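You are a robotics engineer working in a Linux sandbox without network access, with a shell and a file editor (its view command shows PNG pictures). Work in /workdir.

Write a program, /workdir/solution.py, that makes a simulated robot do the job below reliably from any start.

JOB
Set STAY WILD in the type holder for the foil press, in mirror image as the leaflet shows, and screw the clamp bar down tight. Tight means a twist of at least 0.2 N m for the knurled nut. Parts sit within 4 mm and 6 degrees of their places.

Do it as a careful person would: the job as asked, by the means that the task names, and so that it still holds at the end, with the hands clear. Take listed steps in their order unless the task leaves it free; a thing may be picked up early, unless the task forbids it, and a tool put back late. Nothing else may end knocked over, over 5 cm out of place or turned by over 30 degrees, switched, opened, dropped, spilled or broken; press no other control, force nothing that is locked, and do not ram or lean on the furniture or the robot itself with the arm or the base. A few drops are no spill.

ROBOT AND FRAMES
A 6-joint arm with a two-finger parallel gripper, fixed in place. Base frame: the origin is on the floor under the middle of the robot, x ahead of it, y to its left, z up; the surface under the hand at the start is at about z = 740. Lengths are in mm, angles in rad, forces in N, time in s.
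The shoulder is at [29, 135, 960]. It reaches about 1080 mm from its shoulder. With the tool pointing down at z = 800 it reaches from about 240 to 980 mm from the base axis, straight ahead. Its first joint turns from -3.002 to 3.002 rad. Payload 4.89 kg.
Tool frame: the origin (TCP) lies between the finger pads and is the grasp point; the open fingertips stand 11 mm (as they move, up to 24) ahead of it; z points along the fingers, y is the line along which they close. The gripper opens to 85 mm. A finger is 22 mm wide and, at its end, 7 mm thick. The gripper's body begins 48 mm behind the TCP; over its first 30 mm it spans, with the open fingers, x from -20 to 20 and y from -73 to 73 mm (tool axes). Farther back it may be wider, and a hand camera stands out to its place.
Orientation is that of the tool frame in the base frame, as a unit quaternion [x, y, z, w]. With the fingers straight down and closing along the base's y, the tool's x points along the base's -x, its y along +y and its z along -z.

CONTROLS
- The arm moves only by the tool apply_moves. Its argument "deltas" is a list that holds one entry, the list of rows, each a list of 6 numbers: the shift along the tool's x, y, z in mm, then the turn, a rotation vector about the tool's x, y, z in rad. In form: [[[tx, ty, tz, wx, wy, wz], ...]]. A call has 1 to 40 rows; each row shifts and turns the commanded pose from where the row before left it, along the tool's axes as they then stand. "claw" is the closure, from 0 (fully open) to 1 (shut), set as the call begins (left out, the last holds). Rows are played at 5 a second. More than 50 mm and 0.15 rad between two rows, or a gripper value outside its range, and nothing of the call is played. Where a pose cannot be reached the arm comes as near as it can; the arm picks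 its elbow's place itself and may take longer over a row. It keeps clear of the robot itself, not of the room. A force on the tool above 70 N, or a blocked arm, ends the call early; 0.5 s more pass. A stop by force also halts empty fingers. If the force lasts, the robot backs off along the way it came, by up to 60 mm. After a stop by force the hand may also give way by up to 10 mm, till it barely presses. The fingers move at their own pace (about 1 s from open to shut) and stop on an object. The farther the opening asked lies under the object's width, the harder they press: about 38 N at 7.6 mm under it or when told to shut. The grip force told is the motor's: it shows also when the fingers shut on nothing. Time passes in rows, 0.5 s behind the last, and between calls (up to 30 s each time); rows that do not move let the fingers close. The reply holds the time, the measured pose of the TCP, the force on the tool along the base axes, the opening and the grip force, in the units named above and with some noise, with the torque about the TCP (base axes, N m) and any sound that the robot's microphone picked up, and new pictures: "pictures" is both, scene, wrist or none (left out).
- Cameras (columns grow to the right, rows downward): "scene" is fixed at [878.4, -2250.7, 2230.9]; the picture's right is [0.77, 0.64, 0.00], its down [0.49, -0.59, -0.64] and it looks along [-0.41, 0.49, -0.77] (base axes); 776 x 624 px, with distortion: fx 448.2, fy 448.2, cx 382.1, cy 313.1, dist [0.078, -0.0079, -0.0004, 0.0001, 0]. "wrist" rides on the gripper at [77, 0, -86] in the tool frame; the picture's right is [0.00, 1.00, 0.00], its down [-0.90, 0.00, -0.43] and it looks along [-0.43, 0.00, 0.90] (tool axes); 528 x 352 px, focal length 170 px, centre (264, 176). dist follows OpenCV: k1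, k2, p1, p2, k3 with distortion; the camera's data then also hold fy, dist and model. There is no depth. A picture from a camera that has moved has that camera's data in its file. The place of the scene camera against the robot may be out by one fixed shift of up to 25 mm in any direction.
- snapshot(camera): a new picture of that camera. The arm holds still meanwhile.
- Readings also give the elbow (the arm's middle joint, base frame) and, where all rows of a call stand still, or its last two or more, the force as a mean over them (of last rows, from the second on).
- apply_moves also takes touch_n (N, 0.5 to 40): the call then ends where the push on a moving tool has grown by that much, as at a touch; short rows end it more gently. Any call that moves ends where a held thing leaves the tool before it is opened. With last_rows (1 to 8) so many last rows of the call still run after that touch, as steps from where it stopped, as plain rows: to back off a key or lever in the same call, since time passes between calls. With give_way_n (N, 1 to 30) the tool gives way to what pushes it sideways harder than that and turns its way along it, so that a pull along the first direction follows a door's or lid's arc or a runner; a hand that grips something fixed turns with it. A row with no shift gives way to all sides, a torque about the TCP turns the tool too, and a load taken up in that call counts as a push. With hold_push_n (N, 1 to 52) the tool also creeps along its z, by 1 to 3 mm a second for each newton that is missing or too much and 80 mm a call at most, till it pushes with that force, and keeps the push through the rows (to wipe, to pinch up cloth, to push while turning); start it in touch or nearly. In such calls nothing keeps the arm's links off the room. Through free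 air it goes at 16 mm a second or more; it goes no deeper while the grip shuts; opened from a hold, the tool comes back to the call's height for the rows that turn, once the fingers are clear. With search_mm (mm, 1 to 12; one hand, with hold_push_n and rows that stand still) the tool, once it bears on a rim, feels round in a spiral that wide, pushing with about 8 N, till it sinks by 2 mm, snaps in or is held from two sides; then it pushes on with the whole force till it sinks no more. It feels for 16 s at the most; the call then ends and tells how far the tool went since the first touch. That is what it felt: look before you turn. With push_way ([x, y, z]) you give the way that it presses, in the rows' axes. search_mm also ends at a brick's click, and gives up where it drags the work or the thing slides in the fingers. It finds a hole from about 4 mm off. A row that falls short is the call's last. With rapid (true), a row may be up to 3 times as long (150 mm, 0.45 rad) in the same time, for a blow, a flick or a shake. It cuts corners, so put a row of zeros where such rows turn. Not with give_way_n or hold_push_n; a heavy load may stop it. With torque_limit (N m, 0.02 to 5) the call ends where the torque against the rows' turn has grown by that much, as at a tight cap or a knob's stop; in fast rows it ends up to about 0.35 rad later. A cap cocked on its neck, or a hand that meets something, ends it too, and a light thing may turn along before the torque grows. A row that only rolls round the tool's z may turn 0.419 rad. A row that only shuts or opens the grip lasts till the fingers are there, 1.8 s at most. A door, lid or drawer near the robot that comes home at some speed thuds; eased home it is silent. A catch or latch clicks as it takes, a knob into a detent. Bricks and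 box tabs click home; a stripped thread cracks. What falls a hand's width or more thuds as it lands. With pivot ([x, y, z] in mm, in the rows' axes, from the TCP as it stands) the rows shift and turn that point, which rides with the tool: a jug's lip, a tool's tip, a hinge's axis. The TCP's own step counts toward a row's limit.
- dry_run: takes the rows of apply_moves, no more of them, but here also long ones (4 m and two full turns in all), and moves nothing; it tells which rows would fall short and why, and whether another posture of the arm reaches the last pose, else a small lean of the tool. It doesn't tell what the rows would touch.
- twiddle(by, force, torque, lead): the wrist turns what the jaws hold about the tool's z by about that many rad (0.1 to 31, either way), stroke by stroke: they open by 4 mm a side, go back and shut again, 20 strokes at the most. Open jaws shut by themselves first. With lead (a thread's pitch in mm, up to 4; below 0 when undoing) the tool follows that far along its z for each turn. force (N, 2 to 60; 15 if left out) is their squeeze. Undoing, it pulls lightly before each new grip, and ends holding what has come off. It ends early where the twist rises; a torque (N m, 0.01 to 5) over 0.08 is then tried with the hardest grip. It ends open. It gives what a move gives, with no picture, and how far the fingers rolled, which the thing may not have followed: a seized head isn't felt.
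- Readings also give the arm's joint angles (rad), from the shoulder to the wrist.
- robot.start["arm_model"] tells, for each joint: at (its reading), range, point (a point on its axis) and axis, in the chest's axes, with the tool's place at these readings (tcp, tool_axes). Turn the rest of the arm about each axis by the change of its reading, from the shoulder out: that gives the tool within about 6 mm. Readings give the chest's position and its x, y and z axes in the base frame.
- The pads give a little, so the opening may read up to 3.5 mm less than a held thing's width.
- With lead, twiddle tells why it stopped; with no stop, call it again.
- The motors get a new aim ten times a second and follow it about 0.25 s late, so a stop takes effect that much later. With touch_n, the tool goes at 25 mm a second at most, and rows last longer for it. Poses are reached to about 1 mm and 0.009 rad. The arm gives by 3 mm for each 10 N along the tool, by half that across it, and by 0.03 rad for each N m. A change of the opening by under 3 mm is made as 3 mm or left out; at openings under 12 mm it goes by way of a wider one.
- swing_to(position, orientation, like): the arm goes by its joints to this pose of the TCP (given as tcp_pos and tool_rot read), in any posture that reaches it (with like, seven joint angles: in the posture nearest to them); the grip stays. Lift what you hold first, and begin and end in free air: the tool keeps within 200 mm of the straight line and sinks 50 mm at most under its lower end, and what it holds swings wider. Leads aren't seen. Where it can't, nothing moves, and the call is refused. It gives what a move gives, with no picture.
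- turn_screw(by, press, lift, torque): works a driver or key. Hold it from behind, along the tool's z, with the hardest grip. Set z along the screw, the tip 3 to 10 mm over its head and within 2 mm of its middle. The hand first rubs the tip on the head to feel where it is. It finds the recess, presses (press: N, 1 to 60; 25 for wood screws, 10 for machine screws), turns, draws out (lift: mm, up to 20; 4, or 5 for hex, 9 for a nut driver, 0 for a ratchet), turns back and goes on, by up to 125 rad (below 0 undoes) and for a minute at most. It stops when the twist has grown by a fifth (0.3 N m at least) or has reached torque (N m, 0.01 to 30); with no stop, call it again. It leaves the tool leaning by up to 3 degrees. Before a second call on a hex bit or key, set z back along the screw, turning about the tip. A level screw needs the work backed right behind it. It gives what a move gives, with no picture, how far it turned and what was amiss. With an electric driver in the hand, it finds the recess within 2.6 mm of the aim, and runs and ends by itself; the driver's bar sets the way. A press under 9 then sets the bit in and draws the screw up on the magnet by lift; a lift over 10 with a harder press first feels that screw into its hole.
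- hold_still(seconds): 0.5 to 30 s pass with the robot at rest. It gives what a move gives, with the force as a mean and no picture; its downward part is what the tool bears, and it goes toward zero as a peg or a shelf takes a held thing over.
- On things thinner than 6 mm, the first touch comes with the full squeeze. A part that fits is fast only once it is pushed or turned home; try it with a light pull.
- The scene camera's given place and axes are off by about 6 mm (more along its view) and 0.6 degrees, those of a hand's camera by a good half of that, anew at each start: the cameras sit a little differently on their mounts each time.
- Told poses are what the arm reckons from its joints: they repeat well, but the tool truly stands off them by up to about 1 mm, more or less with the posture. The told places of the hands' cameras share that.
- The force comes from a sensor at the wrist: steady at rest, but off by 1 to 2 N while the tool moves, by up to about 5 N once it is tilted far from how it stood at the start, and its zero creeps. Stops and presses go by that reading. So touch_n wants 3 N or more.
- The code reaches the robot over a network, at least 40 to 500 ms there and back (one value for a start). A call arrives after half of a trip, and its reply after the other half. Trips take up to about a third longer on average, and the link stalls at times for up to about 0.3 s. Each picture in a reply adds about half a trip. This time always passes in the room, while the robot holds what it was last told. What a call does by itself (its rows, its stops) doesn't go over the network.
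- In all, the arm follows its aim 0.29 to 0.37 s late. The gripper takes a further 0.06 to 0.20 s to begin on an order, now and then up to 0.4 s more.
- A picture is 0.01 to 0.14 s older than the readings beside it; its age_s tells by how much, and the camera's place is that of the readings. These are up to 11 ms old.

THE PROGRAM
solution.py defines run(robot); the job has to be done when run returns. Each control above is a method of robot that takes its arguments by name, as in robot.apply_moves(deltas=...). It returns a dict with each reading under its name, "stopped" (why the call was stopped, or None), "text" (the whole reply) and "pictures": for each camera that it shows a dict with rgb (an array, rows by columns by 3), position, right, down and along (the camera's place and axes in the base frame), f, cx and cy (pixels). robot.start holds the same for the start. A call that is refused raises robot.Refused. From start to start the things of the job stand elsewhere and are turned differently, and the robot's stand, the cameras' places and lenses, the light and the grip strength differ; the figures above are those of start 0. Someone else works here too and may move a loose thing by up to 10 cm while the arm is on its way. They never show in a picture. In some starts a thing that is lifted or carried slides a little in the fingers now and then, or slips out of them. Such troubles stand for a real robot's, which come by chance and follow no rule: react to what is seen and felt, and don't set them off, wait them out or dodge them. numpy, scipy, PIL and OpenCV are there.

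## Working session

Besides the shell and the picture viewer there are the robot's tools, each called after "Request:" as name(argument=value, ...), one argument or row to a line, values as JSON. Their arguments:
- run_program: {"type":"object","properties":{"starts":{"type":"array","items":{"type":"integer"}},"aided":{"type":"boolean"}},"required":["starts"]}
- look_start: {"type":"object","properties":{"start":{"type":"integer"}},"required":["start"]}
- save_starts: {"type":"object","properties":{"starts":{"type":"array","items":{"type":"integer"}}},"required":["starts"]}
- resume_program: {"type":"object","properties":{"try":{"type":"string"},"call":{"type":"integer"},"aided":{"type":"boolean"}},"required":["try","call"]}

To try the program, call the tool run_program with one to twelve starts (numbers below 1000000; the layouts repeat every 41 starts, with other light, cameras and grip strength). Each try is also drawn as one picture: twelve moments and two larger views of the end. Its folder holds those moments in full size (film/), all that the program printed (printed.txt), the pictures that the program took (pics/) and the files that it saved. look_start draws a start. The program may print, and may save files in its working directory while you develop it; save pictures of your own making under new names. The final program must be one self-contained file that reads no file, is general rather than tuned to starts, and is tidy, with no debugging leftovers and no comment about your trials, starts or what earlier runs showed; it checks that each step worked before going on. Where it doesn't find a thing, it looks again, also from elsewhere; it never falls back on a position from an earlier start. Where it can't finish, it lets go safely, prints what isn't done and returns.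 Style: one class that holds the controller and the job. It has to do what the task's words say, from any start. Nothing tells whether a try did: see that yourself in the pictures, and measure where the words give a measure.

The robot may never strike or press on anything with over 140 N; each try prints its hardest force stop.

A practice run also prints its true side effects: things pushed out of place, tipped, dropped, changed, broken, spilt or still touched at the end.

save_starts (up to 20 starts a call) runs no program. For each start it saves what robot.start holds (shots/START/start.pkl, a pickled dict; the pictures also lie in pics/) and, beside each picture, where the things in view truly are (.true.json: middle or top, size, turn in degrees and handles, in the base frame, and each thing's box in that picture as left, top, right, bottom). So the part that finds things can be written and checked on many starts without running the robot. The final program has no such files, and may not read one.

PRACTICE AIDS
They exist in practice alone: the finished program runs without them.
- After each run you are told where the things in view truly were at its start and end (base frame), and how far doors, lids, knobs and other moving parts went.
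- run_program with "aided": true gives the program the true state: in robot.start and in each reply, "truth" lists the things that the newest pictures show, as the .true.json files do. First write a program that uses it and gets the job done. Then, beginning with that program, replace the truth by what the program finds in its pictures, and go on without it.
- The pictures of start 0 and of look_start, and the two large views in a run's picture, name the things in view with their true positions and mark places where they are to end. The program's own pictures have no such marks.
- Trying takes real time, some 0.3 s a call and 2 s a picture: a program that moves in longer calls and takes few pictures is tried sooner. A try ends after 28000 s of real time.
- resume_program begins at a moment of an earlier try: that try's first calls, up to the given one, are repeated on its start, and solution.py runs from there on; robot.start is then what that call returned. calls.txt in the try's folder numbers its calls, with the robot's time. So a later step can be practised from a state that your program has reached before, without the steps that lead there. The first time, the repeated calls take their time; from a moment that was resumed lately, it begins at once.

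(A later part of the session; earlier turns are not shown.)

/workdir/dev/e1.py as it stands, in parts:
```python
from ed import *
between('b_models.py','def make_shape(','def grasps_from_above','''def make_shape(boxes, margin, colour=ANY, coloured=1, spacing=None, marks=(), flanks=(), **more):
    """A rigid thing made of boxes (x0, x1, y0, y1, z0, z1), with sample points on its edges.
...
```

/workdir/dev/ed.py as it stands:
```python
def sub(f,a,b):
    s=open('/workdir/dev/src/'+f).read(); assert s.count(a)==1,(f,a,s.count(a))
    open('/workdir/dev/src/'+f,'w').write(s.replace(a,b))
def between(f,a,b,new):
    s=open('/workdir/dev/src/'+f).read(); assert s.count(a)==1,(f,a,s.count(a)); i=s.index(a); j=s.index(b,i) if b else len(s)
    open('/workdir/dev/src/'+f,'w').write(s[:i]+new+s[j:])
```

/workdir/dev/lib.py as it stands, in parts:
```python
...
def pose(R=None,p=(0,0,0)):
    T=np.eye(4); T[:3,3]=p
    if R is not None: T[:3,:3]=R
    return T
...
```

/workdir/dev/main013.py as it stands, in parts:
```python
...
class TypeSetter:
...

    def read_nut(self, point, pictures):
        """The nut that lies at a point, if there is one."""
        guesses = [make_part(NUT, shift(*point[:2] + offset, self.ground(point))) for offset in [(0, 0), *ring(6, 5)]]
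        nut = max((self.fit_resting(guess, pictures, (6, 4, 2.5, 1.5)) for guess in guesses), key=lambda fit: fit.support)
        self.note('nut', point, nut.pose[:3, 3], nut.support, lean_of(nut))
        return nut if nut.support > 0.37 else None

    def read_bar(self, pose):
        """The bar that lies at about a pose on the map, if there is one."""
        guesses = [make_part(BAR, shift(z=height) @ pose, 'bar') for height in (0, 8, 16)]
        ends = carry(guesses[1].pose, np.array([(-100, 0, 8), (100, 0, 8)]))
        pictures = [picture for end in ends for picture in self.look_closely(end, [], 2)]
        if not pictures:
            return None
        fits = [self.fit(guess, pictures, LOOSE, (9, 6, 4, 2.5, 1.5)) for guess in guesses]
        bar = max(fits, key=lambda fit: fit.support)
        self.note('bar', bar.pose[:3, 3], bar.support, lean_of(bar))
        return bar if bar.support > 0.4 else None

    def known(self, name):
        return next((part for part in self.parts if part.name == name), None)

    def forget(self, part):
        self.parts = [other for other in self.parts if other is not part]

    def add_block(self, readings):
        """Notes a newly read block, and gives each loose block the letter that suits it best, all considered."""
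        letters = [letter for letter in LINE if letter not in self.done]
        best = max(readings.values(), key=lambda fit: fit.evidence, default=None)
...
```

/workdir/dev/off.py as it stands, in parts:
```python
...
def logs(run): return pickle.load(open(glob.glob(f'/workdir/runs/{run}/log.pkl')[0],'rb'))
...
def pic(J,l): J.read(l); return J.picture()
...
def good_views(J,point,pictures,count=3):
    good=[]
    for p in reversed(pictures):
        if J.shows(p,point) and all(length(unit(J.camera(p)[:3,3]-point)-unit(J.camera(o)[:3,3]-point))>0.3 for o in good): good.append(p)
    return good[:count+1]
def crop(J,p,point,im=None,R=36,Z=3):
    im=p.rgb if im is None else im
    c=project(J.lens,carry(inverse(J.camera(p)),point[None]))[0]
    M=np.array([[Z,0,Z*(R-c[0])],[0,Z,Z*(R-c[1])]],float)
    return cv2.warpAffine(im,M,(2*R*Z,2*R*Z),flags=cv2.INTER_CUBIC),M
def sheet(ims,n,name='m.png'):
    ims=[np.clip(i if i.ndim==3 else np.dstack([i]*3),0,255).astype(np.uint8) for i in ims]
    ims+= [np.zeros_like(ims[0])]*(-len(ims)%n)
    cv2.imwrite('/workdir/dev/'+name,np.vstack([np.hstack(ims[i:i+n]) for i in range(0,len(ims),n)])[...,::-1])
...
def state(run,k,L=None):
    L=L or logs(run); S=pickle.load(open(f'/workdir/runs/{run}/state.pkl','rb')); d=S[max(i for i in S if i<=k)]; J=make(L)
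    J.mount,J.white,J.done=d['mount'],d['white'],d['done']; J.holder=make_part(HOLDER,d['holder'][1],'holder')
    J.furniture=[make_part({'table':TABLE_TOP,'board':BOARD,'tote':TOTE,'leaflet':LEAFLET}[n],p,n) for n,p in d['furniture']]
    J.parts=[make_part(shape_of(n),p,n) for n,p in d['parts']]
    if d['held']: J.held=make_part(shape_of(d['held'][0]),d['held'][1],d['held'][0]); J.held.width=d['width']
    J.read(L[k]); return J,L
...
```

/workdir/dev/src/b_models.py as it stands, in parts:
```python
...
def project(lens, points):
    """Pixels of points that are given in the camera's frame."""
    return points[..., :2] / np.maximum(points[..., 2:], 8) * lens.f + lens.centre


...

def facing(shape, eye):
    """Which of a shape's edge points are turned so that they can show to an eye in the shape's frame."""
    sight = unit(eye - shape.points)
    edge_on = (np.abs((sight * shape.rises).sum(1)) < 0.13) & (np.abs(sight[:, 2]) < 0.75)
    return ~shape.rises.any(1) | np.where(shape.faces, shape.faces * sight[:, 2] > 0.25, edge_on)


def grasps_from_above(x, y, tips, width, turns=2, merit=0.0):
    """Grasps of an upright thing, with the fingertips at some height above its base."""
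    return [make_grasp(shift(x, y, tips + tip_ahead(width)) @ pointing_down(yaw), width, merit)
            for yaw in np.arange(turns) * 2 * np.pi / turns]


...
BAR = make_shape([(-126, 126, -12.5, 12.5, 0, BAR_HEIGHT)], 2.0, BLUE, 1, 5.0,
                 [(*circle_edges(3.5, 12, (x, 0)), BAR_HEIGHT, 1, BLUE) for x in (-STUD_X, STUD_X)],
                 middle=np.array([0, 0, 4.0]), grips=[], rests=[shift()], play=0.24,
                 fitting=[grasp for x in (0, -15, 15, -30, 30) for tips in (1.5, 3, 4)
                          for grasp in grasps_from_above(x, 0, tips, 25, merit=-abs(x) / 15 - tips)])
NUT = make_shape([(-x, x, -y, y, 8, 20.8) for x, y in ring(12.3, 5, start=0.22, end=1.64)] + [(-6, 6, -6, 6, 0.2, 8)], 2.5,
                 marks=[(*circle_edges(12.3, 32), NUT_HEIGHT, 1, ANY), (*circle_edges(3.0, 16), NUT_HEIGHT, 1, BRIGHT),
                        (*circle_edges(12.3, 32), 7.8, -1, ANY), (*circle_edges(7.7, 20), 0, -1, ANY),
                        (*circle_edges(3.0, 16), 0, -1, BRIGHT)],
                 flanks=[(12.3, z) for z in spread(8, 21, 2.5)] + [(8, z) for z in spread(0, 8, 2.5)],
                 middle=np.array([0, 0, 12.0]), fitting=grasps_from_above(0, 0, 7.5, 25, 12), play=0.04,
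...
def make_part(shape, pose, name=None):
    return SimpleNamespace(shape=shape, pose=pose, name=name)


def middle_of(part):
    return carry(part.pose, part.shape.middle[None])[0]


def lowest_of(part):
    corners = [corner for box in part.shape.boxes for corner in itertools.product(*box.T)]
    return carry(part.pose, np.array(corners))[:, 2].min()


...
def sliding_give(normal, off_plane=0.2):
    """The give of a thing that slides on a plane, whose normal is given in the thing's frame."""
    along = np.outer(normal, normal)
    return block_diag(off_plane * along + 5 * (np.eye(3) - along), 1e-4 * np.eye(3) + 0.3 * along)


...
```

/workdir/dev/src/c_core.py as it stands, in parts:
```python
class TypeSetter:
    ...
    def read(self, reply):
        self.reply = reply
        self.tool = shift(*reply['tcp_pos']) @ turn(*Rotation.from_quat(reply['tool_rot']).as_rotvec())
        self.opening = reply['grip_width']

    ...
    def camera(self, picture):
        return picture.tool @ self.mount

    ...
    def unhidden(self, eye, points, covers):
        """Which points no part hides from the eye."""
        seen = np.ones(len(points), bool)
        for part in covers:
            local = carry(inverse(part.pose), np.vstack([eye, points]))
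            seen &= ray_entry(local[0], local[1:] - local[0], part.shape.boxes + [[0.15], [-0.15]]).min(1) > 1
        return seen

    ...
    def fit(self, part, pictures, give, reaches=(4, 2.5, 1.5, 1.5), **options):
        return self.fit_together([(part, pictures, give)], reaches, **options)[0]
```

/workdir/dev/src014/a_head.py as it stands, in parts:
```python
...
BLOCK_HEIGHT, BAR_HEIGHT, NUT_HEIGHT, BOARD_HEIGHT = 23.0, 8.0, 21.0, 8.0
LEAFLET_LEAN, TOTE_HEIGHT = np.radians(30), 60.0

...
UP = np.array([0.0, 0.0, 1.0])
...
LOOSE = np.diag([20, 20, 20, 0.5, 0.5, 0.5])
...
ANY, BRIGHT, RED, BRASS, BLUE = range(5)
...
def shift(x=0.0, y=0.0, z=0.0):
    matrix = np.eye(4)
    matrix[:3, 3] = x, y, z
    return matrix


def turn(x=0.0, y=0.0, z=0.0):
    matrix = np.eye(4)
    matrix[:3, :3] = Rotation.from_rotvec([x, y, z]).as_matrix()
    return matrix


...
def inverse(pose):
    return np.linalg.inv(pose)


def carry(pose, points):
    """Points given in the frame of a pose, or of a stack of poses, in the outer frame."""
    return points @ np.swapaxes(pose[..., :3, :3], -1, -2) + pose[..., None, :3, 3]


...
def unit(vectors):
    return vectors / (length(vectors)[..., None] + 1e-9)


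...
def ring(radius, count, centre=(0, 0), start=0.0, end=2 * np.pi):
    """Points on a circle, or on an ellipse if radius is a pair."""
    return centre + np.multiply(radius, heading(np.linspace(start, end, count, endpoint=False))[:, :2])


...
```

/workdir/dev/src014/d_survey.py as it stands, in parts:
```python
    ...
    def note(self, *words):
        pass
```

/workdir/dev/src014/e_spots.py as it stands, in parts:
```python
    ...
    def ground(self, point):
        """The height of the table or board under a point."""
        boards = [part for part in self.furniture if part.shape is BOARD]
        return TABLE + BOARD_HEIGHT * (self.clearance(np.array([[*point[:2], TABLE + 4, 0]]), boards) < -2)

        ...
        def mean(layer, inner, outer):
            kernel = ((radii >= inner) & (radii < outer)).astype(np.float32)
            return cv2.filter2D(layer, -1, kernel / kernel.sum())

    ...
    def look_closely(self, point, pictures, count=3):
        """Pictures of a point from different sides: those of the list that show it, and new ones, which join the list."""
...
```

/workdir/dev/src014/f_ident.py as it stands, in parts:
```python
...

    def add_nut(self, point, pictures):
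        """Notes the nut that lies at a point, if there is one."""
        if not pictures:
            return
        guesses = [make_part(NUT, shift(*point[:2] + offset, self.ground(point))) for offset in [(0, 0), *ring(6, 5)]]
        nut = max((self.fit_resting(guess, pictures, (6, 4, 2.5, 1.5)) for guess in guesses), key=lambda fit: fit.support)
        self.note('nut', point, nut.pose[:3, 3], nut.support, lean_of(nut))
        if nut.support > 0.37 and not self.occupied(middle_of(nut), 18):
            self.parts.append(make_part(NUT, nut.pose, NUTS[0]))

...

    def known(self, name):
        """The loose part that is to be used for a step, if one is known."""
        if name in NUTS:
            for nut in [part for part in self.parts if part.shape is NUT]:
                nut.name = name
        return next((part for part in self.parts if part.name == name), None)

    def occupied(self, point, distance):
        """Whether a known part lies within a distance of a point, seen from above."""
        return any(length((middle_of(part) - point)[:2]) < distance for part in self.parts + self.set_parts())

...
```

```bash
cd /workdir/dev; cat > e2.py <<'E'
from ed import *
between('b_models.py','def facing(','def grasps_from_above','''def facing(shape, eye):
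    """Which of a shape's edge points are turned so that they can show to an eye in the shape's frame."""
    sight = unit(eye - shape.points)
    outward = (sight * shape.rises).sum(1)
    from_side = (np.abs(sight[:, 2]) < 0.75) & (shape.channels == ANY)
    marks = (shape.faces * sight[:, 2] > 0.25) | (from_side & (outward > 0))
    return ~shape.rises.any(1) | np.where(shape.faces, marks, from_side & (np.abs(outward) < 0.13))


''')
sub('a_head.py',"LEAFLET_LEAN, TOTE_HEIGHT =","NUT_TIPPED = np.radians(61)\nLEAFLET_LEAN, TOTE_HEIGHT =")
between('f_ident.py','    def add_nut(','    def known(','''    def read_nut(self, point, pictures):
        """The nut that lies at a point, upright, tipped onto its neck, on its side or upside down, if there is one."""
        fits = []
        for tilt, turns in ((0, 1), (NUT_TIPPED, 12), (np.pi / 2, 12), (np.pi, 1)):
            for yaw, offset in itertools.product(np.arange(turns) * 2 * np.pi / turns, [(0, 0), *ring(6, 5)]):
                guess = make_part(NUT, turn(z=yaw) @ turn(y=tilt) @ shift(*-NUT.middle), 'nut')
                guess.pose = shift(*point[:2] + offset, self.ground(point) - lowest_of(guess)) @ guess.pose
                fits.append(self.fit(guess, pictures, sliding_give(guess.pose[2, :3], 2), (6, 4, 2.5, 1.5)))
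        nut = max(fits, key=lambda fit: fit.count * (fit.support - 0.25))
        loose = self.fit(nut, pictures, LOOSE, (5, 3, 2, 1.5))
        self.note('nut', point, nut.pose[:3, 3], np.degrees(np.arccos(min(1, nut.pose[2, 2]))), nut.support, nut.count, 'loose', np.degrees(np.arccos(min(1, loose.pose[2, 2]))), loose.support)
        nut = loose if loose.support > nut.support + 0.08 else nut
        nut.pose = nut.pose @ turn(z=np.arctan2(nut.pose[2, 1], nut.pose[2, 0]))
        return nut if nut.support > 0.37 and not self.occupied(middle_of(nut), 18) else None

    def read_bar(self, pose, heights=(0, 8, 16, 30)):
        """The bar that lies at about a pose, or at one of some heights above it, if there is one."""
        ends = carry(pose, np.array([(-100, 0, 8 + np.mean(heights)), (100, 0, 8 + np.mean(heights))]))
        pictures = [picture for end in ends for picture in self.look_closely(end, [], 2)]
        guesses = [make_part(BAR, shift(z=height) @ pose, 'bar') for height in heights]
        fits = [self.fit(guess, pictures, UNROLLED, (9, 6, 4, 2.5, 1.5)) for guess in guesses]
        bar = max(fits, key=lambda fit: fit.support)
        loose = self.fit(bar, pictures, LOOSE)
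        self.note('bar', bar.pose[:3, 3], bar.pose[2, :2], bar.support, bar.mark_support, 'loose', loose.pose[2, :2], loose.support)
        bar = loose if loose.support > bar.support + 0.08 else bar
        return bar if bar.support > 0.4 else None

''')
sub('a_head.py',"LEVEL = ","UNROLLED = np.diag([20, 20, 20, 1e-4, 0.5, 0.5])\nLEVEL = ")
E
python e2.py; cat > t27.py <<'E'
from off import *
import re
for s in (0,3,4,6,9,10,15,16,18,20,23,27):
    run=f'014_start{s}'; L=logs(run); lines=open(f'/workdir/runs/{run}/out.txt').read().split('\n'); print('==',s); n=0
    for l in lines:
        w=l.split()
        if len(w)>3 and w[2] in('nut','bar') and n<(9 if s in(4,15) else 3):
            k=int(w[0]); J,_=state(run,k,L); J.parts=[]; n+=1
            pt=np.array([float(x) for x in l.split('[')[1].split(']')[0].split()])
            idx=[i for i in range(max(1,k-30),k+1) if L[i].get('pictures')]; P=[pic(J,L[i]) for i in idx]
            if w[2]=='nut':
                G=good_views(J,pt+12*UP,P); J.read_nut(pt,G)
            else:
                b=state(run,k+1,L)[0].known('bar')
                if b is None: continue
                J.look_closely=lambda e,_,c:good_views(J,e,P[-4:],2)
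                J.read_bar(shift(*b.pose[:2,3],740)@turn(z=np.radians(yaw(b.pose))))
E
python t27.py
```

```text
== 0
   nut [600.08 360.39 748.  ] [593.97 360.12 747.29] 9.956626120759437e-06 0.4884360516704829 133 loose 6.875035607729166 0.5404703814126788
   nut [754.37 245.96 748.  ] [750.27 246.63 748.62] 6.331754823653221e-06 0.5978071575878474 159 loose 1.6544086066418364 0.6137060218448563
   bar [703.67 361.49 755.56] [-0. -0.] 0.737306031788829 0.4237815148421545 loose [-0.    0.05] 0.7585861592714706
== 3
   nut [779.74 331.27 748.  ] [775.77 331.52 748.54] 7.091976543484069e-06 0.5272136361405156 144 loose 4.987658359664504 0.5751572350962574
   nut [625.61 405.37 748.  ] [624.62 404.97 747.59] 2.1155677147440178e-05 0.5969961861362553 144 loose 3.5336239356477885 0.6465483137302762
   bar [766.51 442.68 755.34] [ 0. -0.] 0.7924118017339691 0.48684477979292184 loose [ 0.01 -0.06] 0.8447086458560863
== 4
   nut [769.32 313.3  748.  ] [766.38 310.03 748.58] 6.097163388881822e-06 0.2628062613863265 144 loose 1.8288570998221885 0.266204200299509
   nut [660.88 382.04 748.  ] [658.98 383.54 747.37] 1.1454575462498553e-05 0.546898114137276 134 loose 4.631827344070663 0.589046263000277
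   nut [ 91.44 806.12 740.  ] [103.23 796.54 747.16] 60.99999425556753 0.2210769970449757 165 loose 63.94210770227351 0.2344176226786922
   nut [415.47 758.3  740.  ] [407.7  759.17 752.6 ] 89.99999582422483 0.16314568574228178 200 loose 88.63312222002915 0.17346904929069923
   nut [546.06 425.58 740.  ] [539.27 432.01 752.45] 90.00000797534915 0.22764090429854636 171 loose 91.32359635555208 0.23480077604894037
   nut [414.75 613.9  740.  ] [414.48 620.12 747.08] 61.00000042487259 0.20926207656447662 198 loose 62.251926450935585 0.21026507003816805
   nut [ 59.06 772.9  740.  ] [ 57.76 778.2  735.84] 3.818191820832846e-06 0.10759459131283626 140 loose 18.422840419511225 0.090709492678116
   bar [744.76 391.36 755.  ] [ 0. -0.] 0.7506446032337625 0.33517650319679315 loose [ 0.   -0.02] 0.7498176910717982
   nut [717.69 354.5  748.  ] [714.84 353.72 746.74] 5.663293681020318e-06 0.5923455800566259 138 loose 3.1206662578890483 0.5672263118288445
== 6
   nut [771.3  420.49 748.  ] [766.19 419.64 747.03] 2.8070851850193124e-05 0.5618826563445447 153 loose 4.189808710527898 0.6213236381056413
   nut [863.66 281.3  748.  ] [856.97 280.6  747.62] 1.5765942366712732e-05 0.5722314657564228 154 loose 4.331172109412516 0.6278669792084507
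   bar [851.47 427.47 755.64] [ 0. -0.] 0.6995733444462362 0.34229031769655777 loose [ 0.   -0.13] 0.6949980245323851
== 9
   nut [832.96 352.94 748.  ] [828.84 351.17 748.98] 4.00455336570039e-06 0.5734633778480684 164 loose 2.9872165075860497 0.5580704394472982
   nut [948.66 225.53 748.  ] [943.54 225.53 748.17] 1.9581033806511645e-05 0.5524153321017747 144 loose 9.488409905694095 0.64364383228617
   bar [923.72 338.39 756.03] [0. 0.] 0.6385622493383055 0.6800598553352368 loose [ 0.   -0.09] 0.6752232826788498
== 10
   nut [696.92 432.56 748.  ] [692.09 432.35 747.27] 1.6968415613083328e-05 0.5789360216553623 144 loose 7.109345371557631 0.6371396463056099
   nut [802.09 320.92 748.  ] [798.73 320.04 747.38] 1.1706354451251847e-05 0.5048158219395756 144 loose 5.670393489869896 0.5367452644692474
   bar [784.86 416.83 755.47] [0. 0.] 0.7504094536807281 0.2814004884180389 loose [0. 0.] 0.7536001106215009
== 15
   nut [743.61 414.06 748.  ] [739.64 413.7  747.02] 4.26886823125797e-06 0.5121334307508226 144 loose 4.372587114673321 0.5252648367048018
   nut [891.02 314.3  748.  ] [884.23 313.57 747.52] 5.915117333884395e-06 0.5738516341135516 144 loose 3.690242101821646 0.5798300616698471
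   bar [844.17 431.06 755.03] [-0.  0.] 0.7726660620972767 0.29992106438294297 loose [-0.    0.01] 0.775528709578092
   nut [579.69 300.45 740.  ] [583.81 295.22 747.97] 60.99999326049891 0.23835306389850253 192 loose 51.00292760250837 0.2045839934382621
   nut [-97.01 470.91 740.  ] [-86.43 465.33 742.82] 60.99999462426074 0.1971636372463614 194 loose 46.55729917815331 0.1177045898611235
   nut [453.57 677.96 740.  ] [449.   674.03 755.85] 89.99999069377681 0.23895643943076486 187 loose 88.64441570064209 0.2637311565503331
   nut [560.09  28.77 740.  ] [575.49  36.12 756.63] 89.99998674339268 0.17254235119218614 177 loose 92.92372462462178 0.18850165439344177
   nut [417.27 642.15 740.  ] [409.35 644.26 749.96] 90.00000389370835 0.19381940989519333 199 loose 92.71938011994283 0.22182593699702888
   nut [513.89 738.56 740.  ] [517.99 725.77 744.74] 61.000006229727774 0.23158441445264094 223 loose 62.79133549825104 0.23858892158568018
== 16
   nut [745.57 248.51 748.  ] [743.05 250.47 748.73] 5.72728773124927e-06 0.5320426800229113 144 loose 4.476249069156629 0.5236293541696451
   nut [698.2  178.88 748.  ] [696.5  181.8  748.39] 1.7266503426137054e-05 0.5227419542358354 205 loose 1.7575247109777923 0.5159206697958268
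   bar [726.92 344.82 756.12] [-0.  0.] 0.7032125086542876 0.4031190566455808 loose [-0.   -0.07] 0.7081165475749814
== 18
   nut [780.89 410.45 748.  ] [778.26 407.89 748.74] 1.1326587362040649e-05 0.5922578315868336 144 loose 5.312873029812072 0.6202706454529973
   nut [915.32 267.76 748.  ] [910.75 266.86 747.83] 1.6176701413239816e-05 0.6201213021671237 144 loose 5.701518237065377 0.6420170932140836
   bar [884.51 387.95 755.72] [-0.  0.] 0.788876106905982 0.4193198232295891 loose [0.   0.05] 0.8229159155098507
== 20
   nut [721.3  213.11 748.  ] [719.11 212.8  747.66] 8.664856156940838e-06 0.3774963695966366 144 loose 9.809761461644236 0.4540990508226149
   nut [639.02 388.98 748.  ] [636.88 388.71 747.92] 5.0509930079323e-06 0.4059607210795882 144 loose 14.365687791696942 0.448337363425432
   bar [745.59 391.7  756.13] [0. 0.] 0.7792433578866088 0.2994774574370117 loose [0.   0.03] 0.7949377901185793
== 23
   nut [735.77 389.33 748.  ] [731.63 387.74 747.89] 4.436338000413295e-06 0.6064906451797941 144 loose 8.447877884683626 0.6266782742500628
   nut [708.65 421.96 748.  ] [705.99 420.51 748.25] 2.016786123962658e-05 0.6056461891079697 144 loose 4.94537057821193 0.6390417414676055
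   bar [817.46 398.45 756.33] [-0. -0.] 0.7680371920656714 0.3094372999523103 loose [ 0.   -0.01] 0.7672427490626051
== 27
   nut [678.94 424.03 748.  ] [675.41 421.75 748.42] 2.063237243740307e-05 0.5306353906502953 162 loose 4.002906362778987 0.606381775467073
   nut [817.73 341.21 748.  ] [813.24 340.73 747.23] 9.583585410390605e-06 0.5375784347226262 146 loose 3.025763734982462 0.5435311787321974
   bar [784.15 427.78 755.47] [ 0. -0.] 0.6965878779448973 0.24817633524577012 loose [-0.01 -0.15] 0.7642622310695794
```

```bash
cd /workdir/dev; cat > t28.py <<'E'
from off import *
ims=[]
for s,sel in ((20,(0,1)),(4,(0,1))):
    run=f'014_start{s}'; L=logs(run); lines=[l for l in open(f'/workdir/runs/{run}/out.txt') if l.split()[2]=='nut']
    for l in [lines[i] for i in sel]:
        k=int(l.split()[0]); J,_=state(run,k,L); J.parts=[]; pt=np.array([float(x) for x in l.split('[')[1].split(']')[0].split()])
        idx=[i for i in range(max(1,k-30),k+1) if L[i].get('pictures')]; P=[pic(J,L[i]) for i in idx]
        for p,i in zip(P,idx): p.k=i
        G=good_views(J,pt+12*UP,P); b=J.read_nut(pt,G)
        for p in G[:3]:
            print(s,p.k,[t['centre'] for t in L[p.k]['truth'] if 'nut' in t['name']])
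            im,M=crop(J,p,pt+12*UP,R=26,Z=4); im=np.clip(im,0,255).astype(np.uint8)
            if b:
                view=inverse(J.camera(p))@b.pose
                ok=facing(NUT,inverse(view)[:3,3])&J.unhidden(J.camera(p)[:3,3],carry(b.pose,NUT.points),[b])
                for q in project(J.lens,carry(view,NUT.points[ok])): cv2.circle(im,tuple(np.round(M@np.r_[q,1]).astype(int).tolist()),1,(0,255,0),-1)
            ims.append(im)
sheet(ims,6)
E
python t28.py
```

```text
   nut [721.3  213.11 748.  ] [719.11 212.8  747.66] 8.664856156940838e-06 0.3774963695966366 144 loose 9.809761461644236 0.4540990508226149
20 36 [[719.0, 213.0, 758.0]]
20 35 [[637.0, 388.0, 758.0], [719.0, 213.0, 758.0]]
20 34 [[637.0, 388.0, 758.0], [719.0, 213.0, 758.0]]
   nut [639.02 388.98 748.  ] [636.88 388.71 747.92] 5.0509930079323e-06 0.4059607210795882 144 loose 14.365687791696942 0.448337363425432
20 37 [[637.0, 388.0, 758.0], [719.0, 213.0, 758.0]]
20 32 [[637.0, 388.0, 758.0], [719.0, 213.0, 758.0]]
20 31 [[637.0, 388.0, 758.0], [719.0, 213.0, 758.0]]
   nut [769.32 313.3  748.  ] [766.38 310.03 748.58] 6.097163388881822e-06 0.2628062613863265 144 loose 1.8288570998221885 0.266204200299509
4 24 [[660.0, 384.0, 758.0], [716.0, 355.0, 758.0]]
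4 23 [[660.0, 384.0, 758.0], [716.0, 355.0, 758.0]]
4 21 [[660.0, 384.0, 758.0], [768.0, 313.0, 758.0]]
   nut [660.88 382.04 748.  ] [658.98 383.54 747.37] 1.1454575462498553e-05 0.546898114137276 134 loose 4.631827344070663 0.589046263000277
4 40 [[660.0, 384.0, 758.0], [716.0, 355.0, 758.0]]
4 39 [[660.0, 384.0, 758.0], [716.0, 355.0, 758.0]]
4 26 [[660.0, 384.0, 758.0], [716.0, 355.0, 758.0]]
```

View /workdir/dev/m.png

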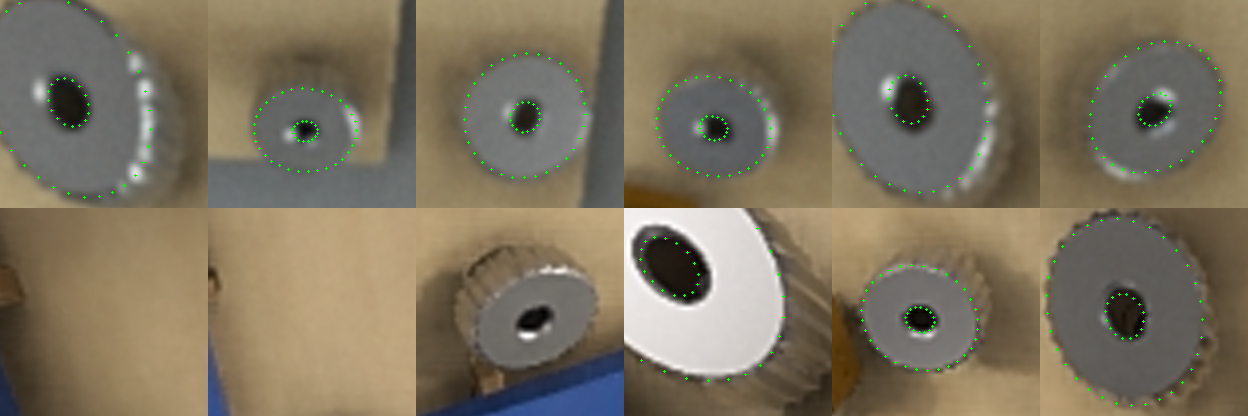

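```bash
cd /workdir/runs; for s in 0 3 6 9 10 15 16 18 20 23 27; do echo -n "$s confirm: "; grep -h "confirm .* nut" 014_start$s/out.txt | head -5| awk '{printf "%s ",$6}'; echo -n " hold: ";  grep -h "hold .* nut" 014_start$s/out.txt | head -3| sed 's/.*nut \[//; s/\].*//' | tr '\n' '|'; echo -n " blocks confirm min: "; grep -h "confirm [A-Z*] " 014_start$s/out.txt | awk '{print $5}' | sort -n | head -2 | tr '\n' ' '; echo -n " hold min: "; grep -h "hold [A-Z*] " 014_start$s/out.txt | sed 's/.*hold . \[//; s/\].*//' | awk '{m=$1; if($2>m)m=$2; if($3>m)m=$3; print m}' | sort -n | head -2 | tr '\n' ' ';  echo -n " holder min: "; grep -h " holder " 014_start$s/out.txt | awk '{print $4"/"$5}' | sort -n | head -1; done
```

```text
0 confirm: 0.53 0.61 0.52 0.55  hold: 0.79 0.79 0.55|0.66 0.65 0.23| blocks confirm min: 0.61 0.64  hold min: 0.38 0.44  holder min: 0.78/65
3 confirm: 0.67 0.65 0.63 0.64  hold: 0.63 0.63 0.29|0.5  0.52 0.52| blocks confirm min: 0.69 0.69  hold min: 0.44 0.62  holder min: 0.81/56
6 confirm: 0.66 0.59 0.57 0.55  hold: 0.65 0.65 0.65|0.67 0.67 0.28| blocks confirm min: 0.67 0.7  hold min: 0.56 0.6  holder min: 0.81/56
9 confirm: 0.64 0.59 0.58 0.73 0.63  hold: 0.54 0.54 0.52|0.63 0.62 0.3 | blocks confirm min: 0.72 0.72  hold min: 0.61 0.69  holder min: 0.79/69
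10 confirm: 0.52 0.53 0.6 0.54  hold: 0.71 0.71 0.71|0.58 0.58 0.17| blocks confirm min: 0.44 0.44  hold min: 0.44 0.48  holder min: 0.71/75
15 confirm: 0.59 0.57 0.55 0.49  hold: 0.78 0.78 0.26| blocks confirm min: 0.59 0.61  hold min: 0.51 0.54  holder min: 0.82/42
16 confirm: 0.55 0.6 0.63 0.47 0.41  hold: 0.7  0.7  0.22|0.63 0.63 0.36| blocks confirm min: 0.64 0.64  hold min: 0.37 0.51  holder min: 0.2/2
18 confirm: 0.64 0.57 0.6 0.51  hold: 0.63 0.63 0.26|0.52 0.52 0.15| blocks confirm min: 0.67 0.69  hold min: 0.52 0.59  holder min: 0.25/1
20 confirm: 0.34 0.58 0.55 0.4 0.47  hold: 0.51 0.52 0.22|0.35 0.3  0.17| blocks confirm min: 0.46 0.5  hold min: 0.4 0.44  holder min: 0.76/44
23 confirm: 0.73 0.71 0.67 0.58 0.65  hold: 0.74 0.75 0.24|0.66 0.66 0.19|0.66 0.66 0.23| blocks confirm min: 0.67 0.74  hold min: 0.44 0.5  holder min: 0.51/110
27 confirm: 0.58 0.54 0.47 0.59  hold: 0.7  0.69 0.23|0.71 0.71 0.15| blocks confirm min: 0.0 0.52  hold min: 0.37 0.56  holder min: 0.8/42
```

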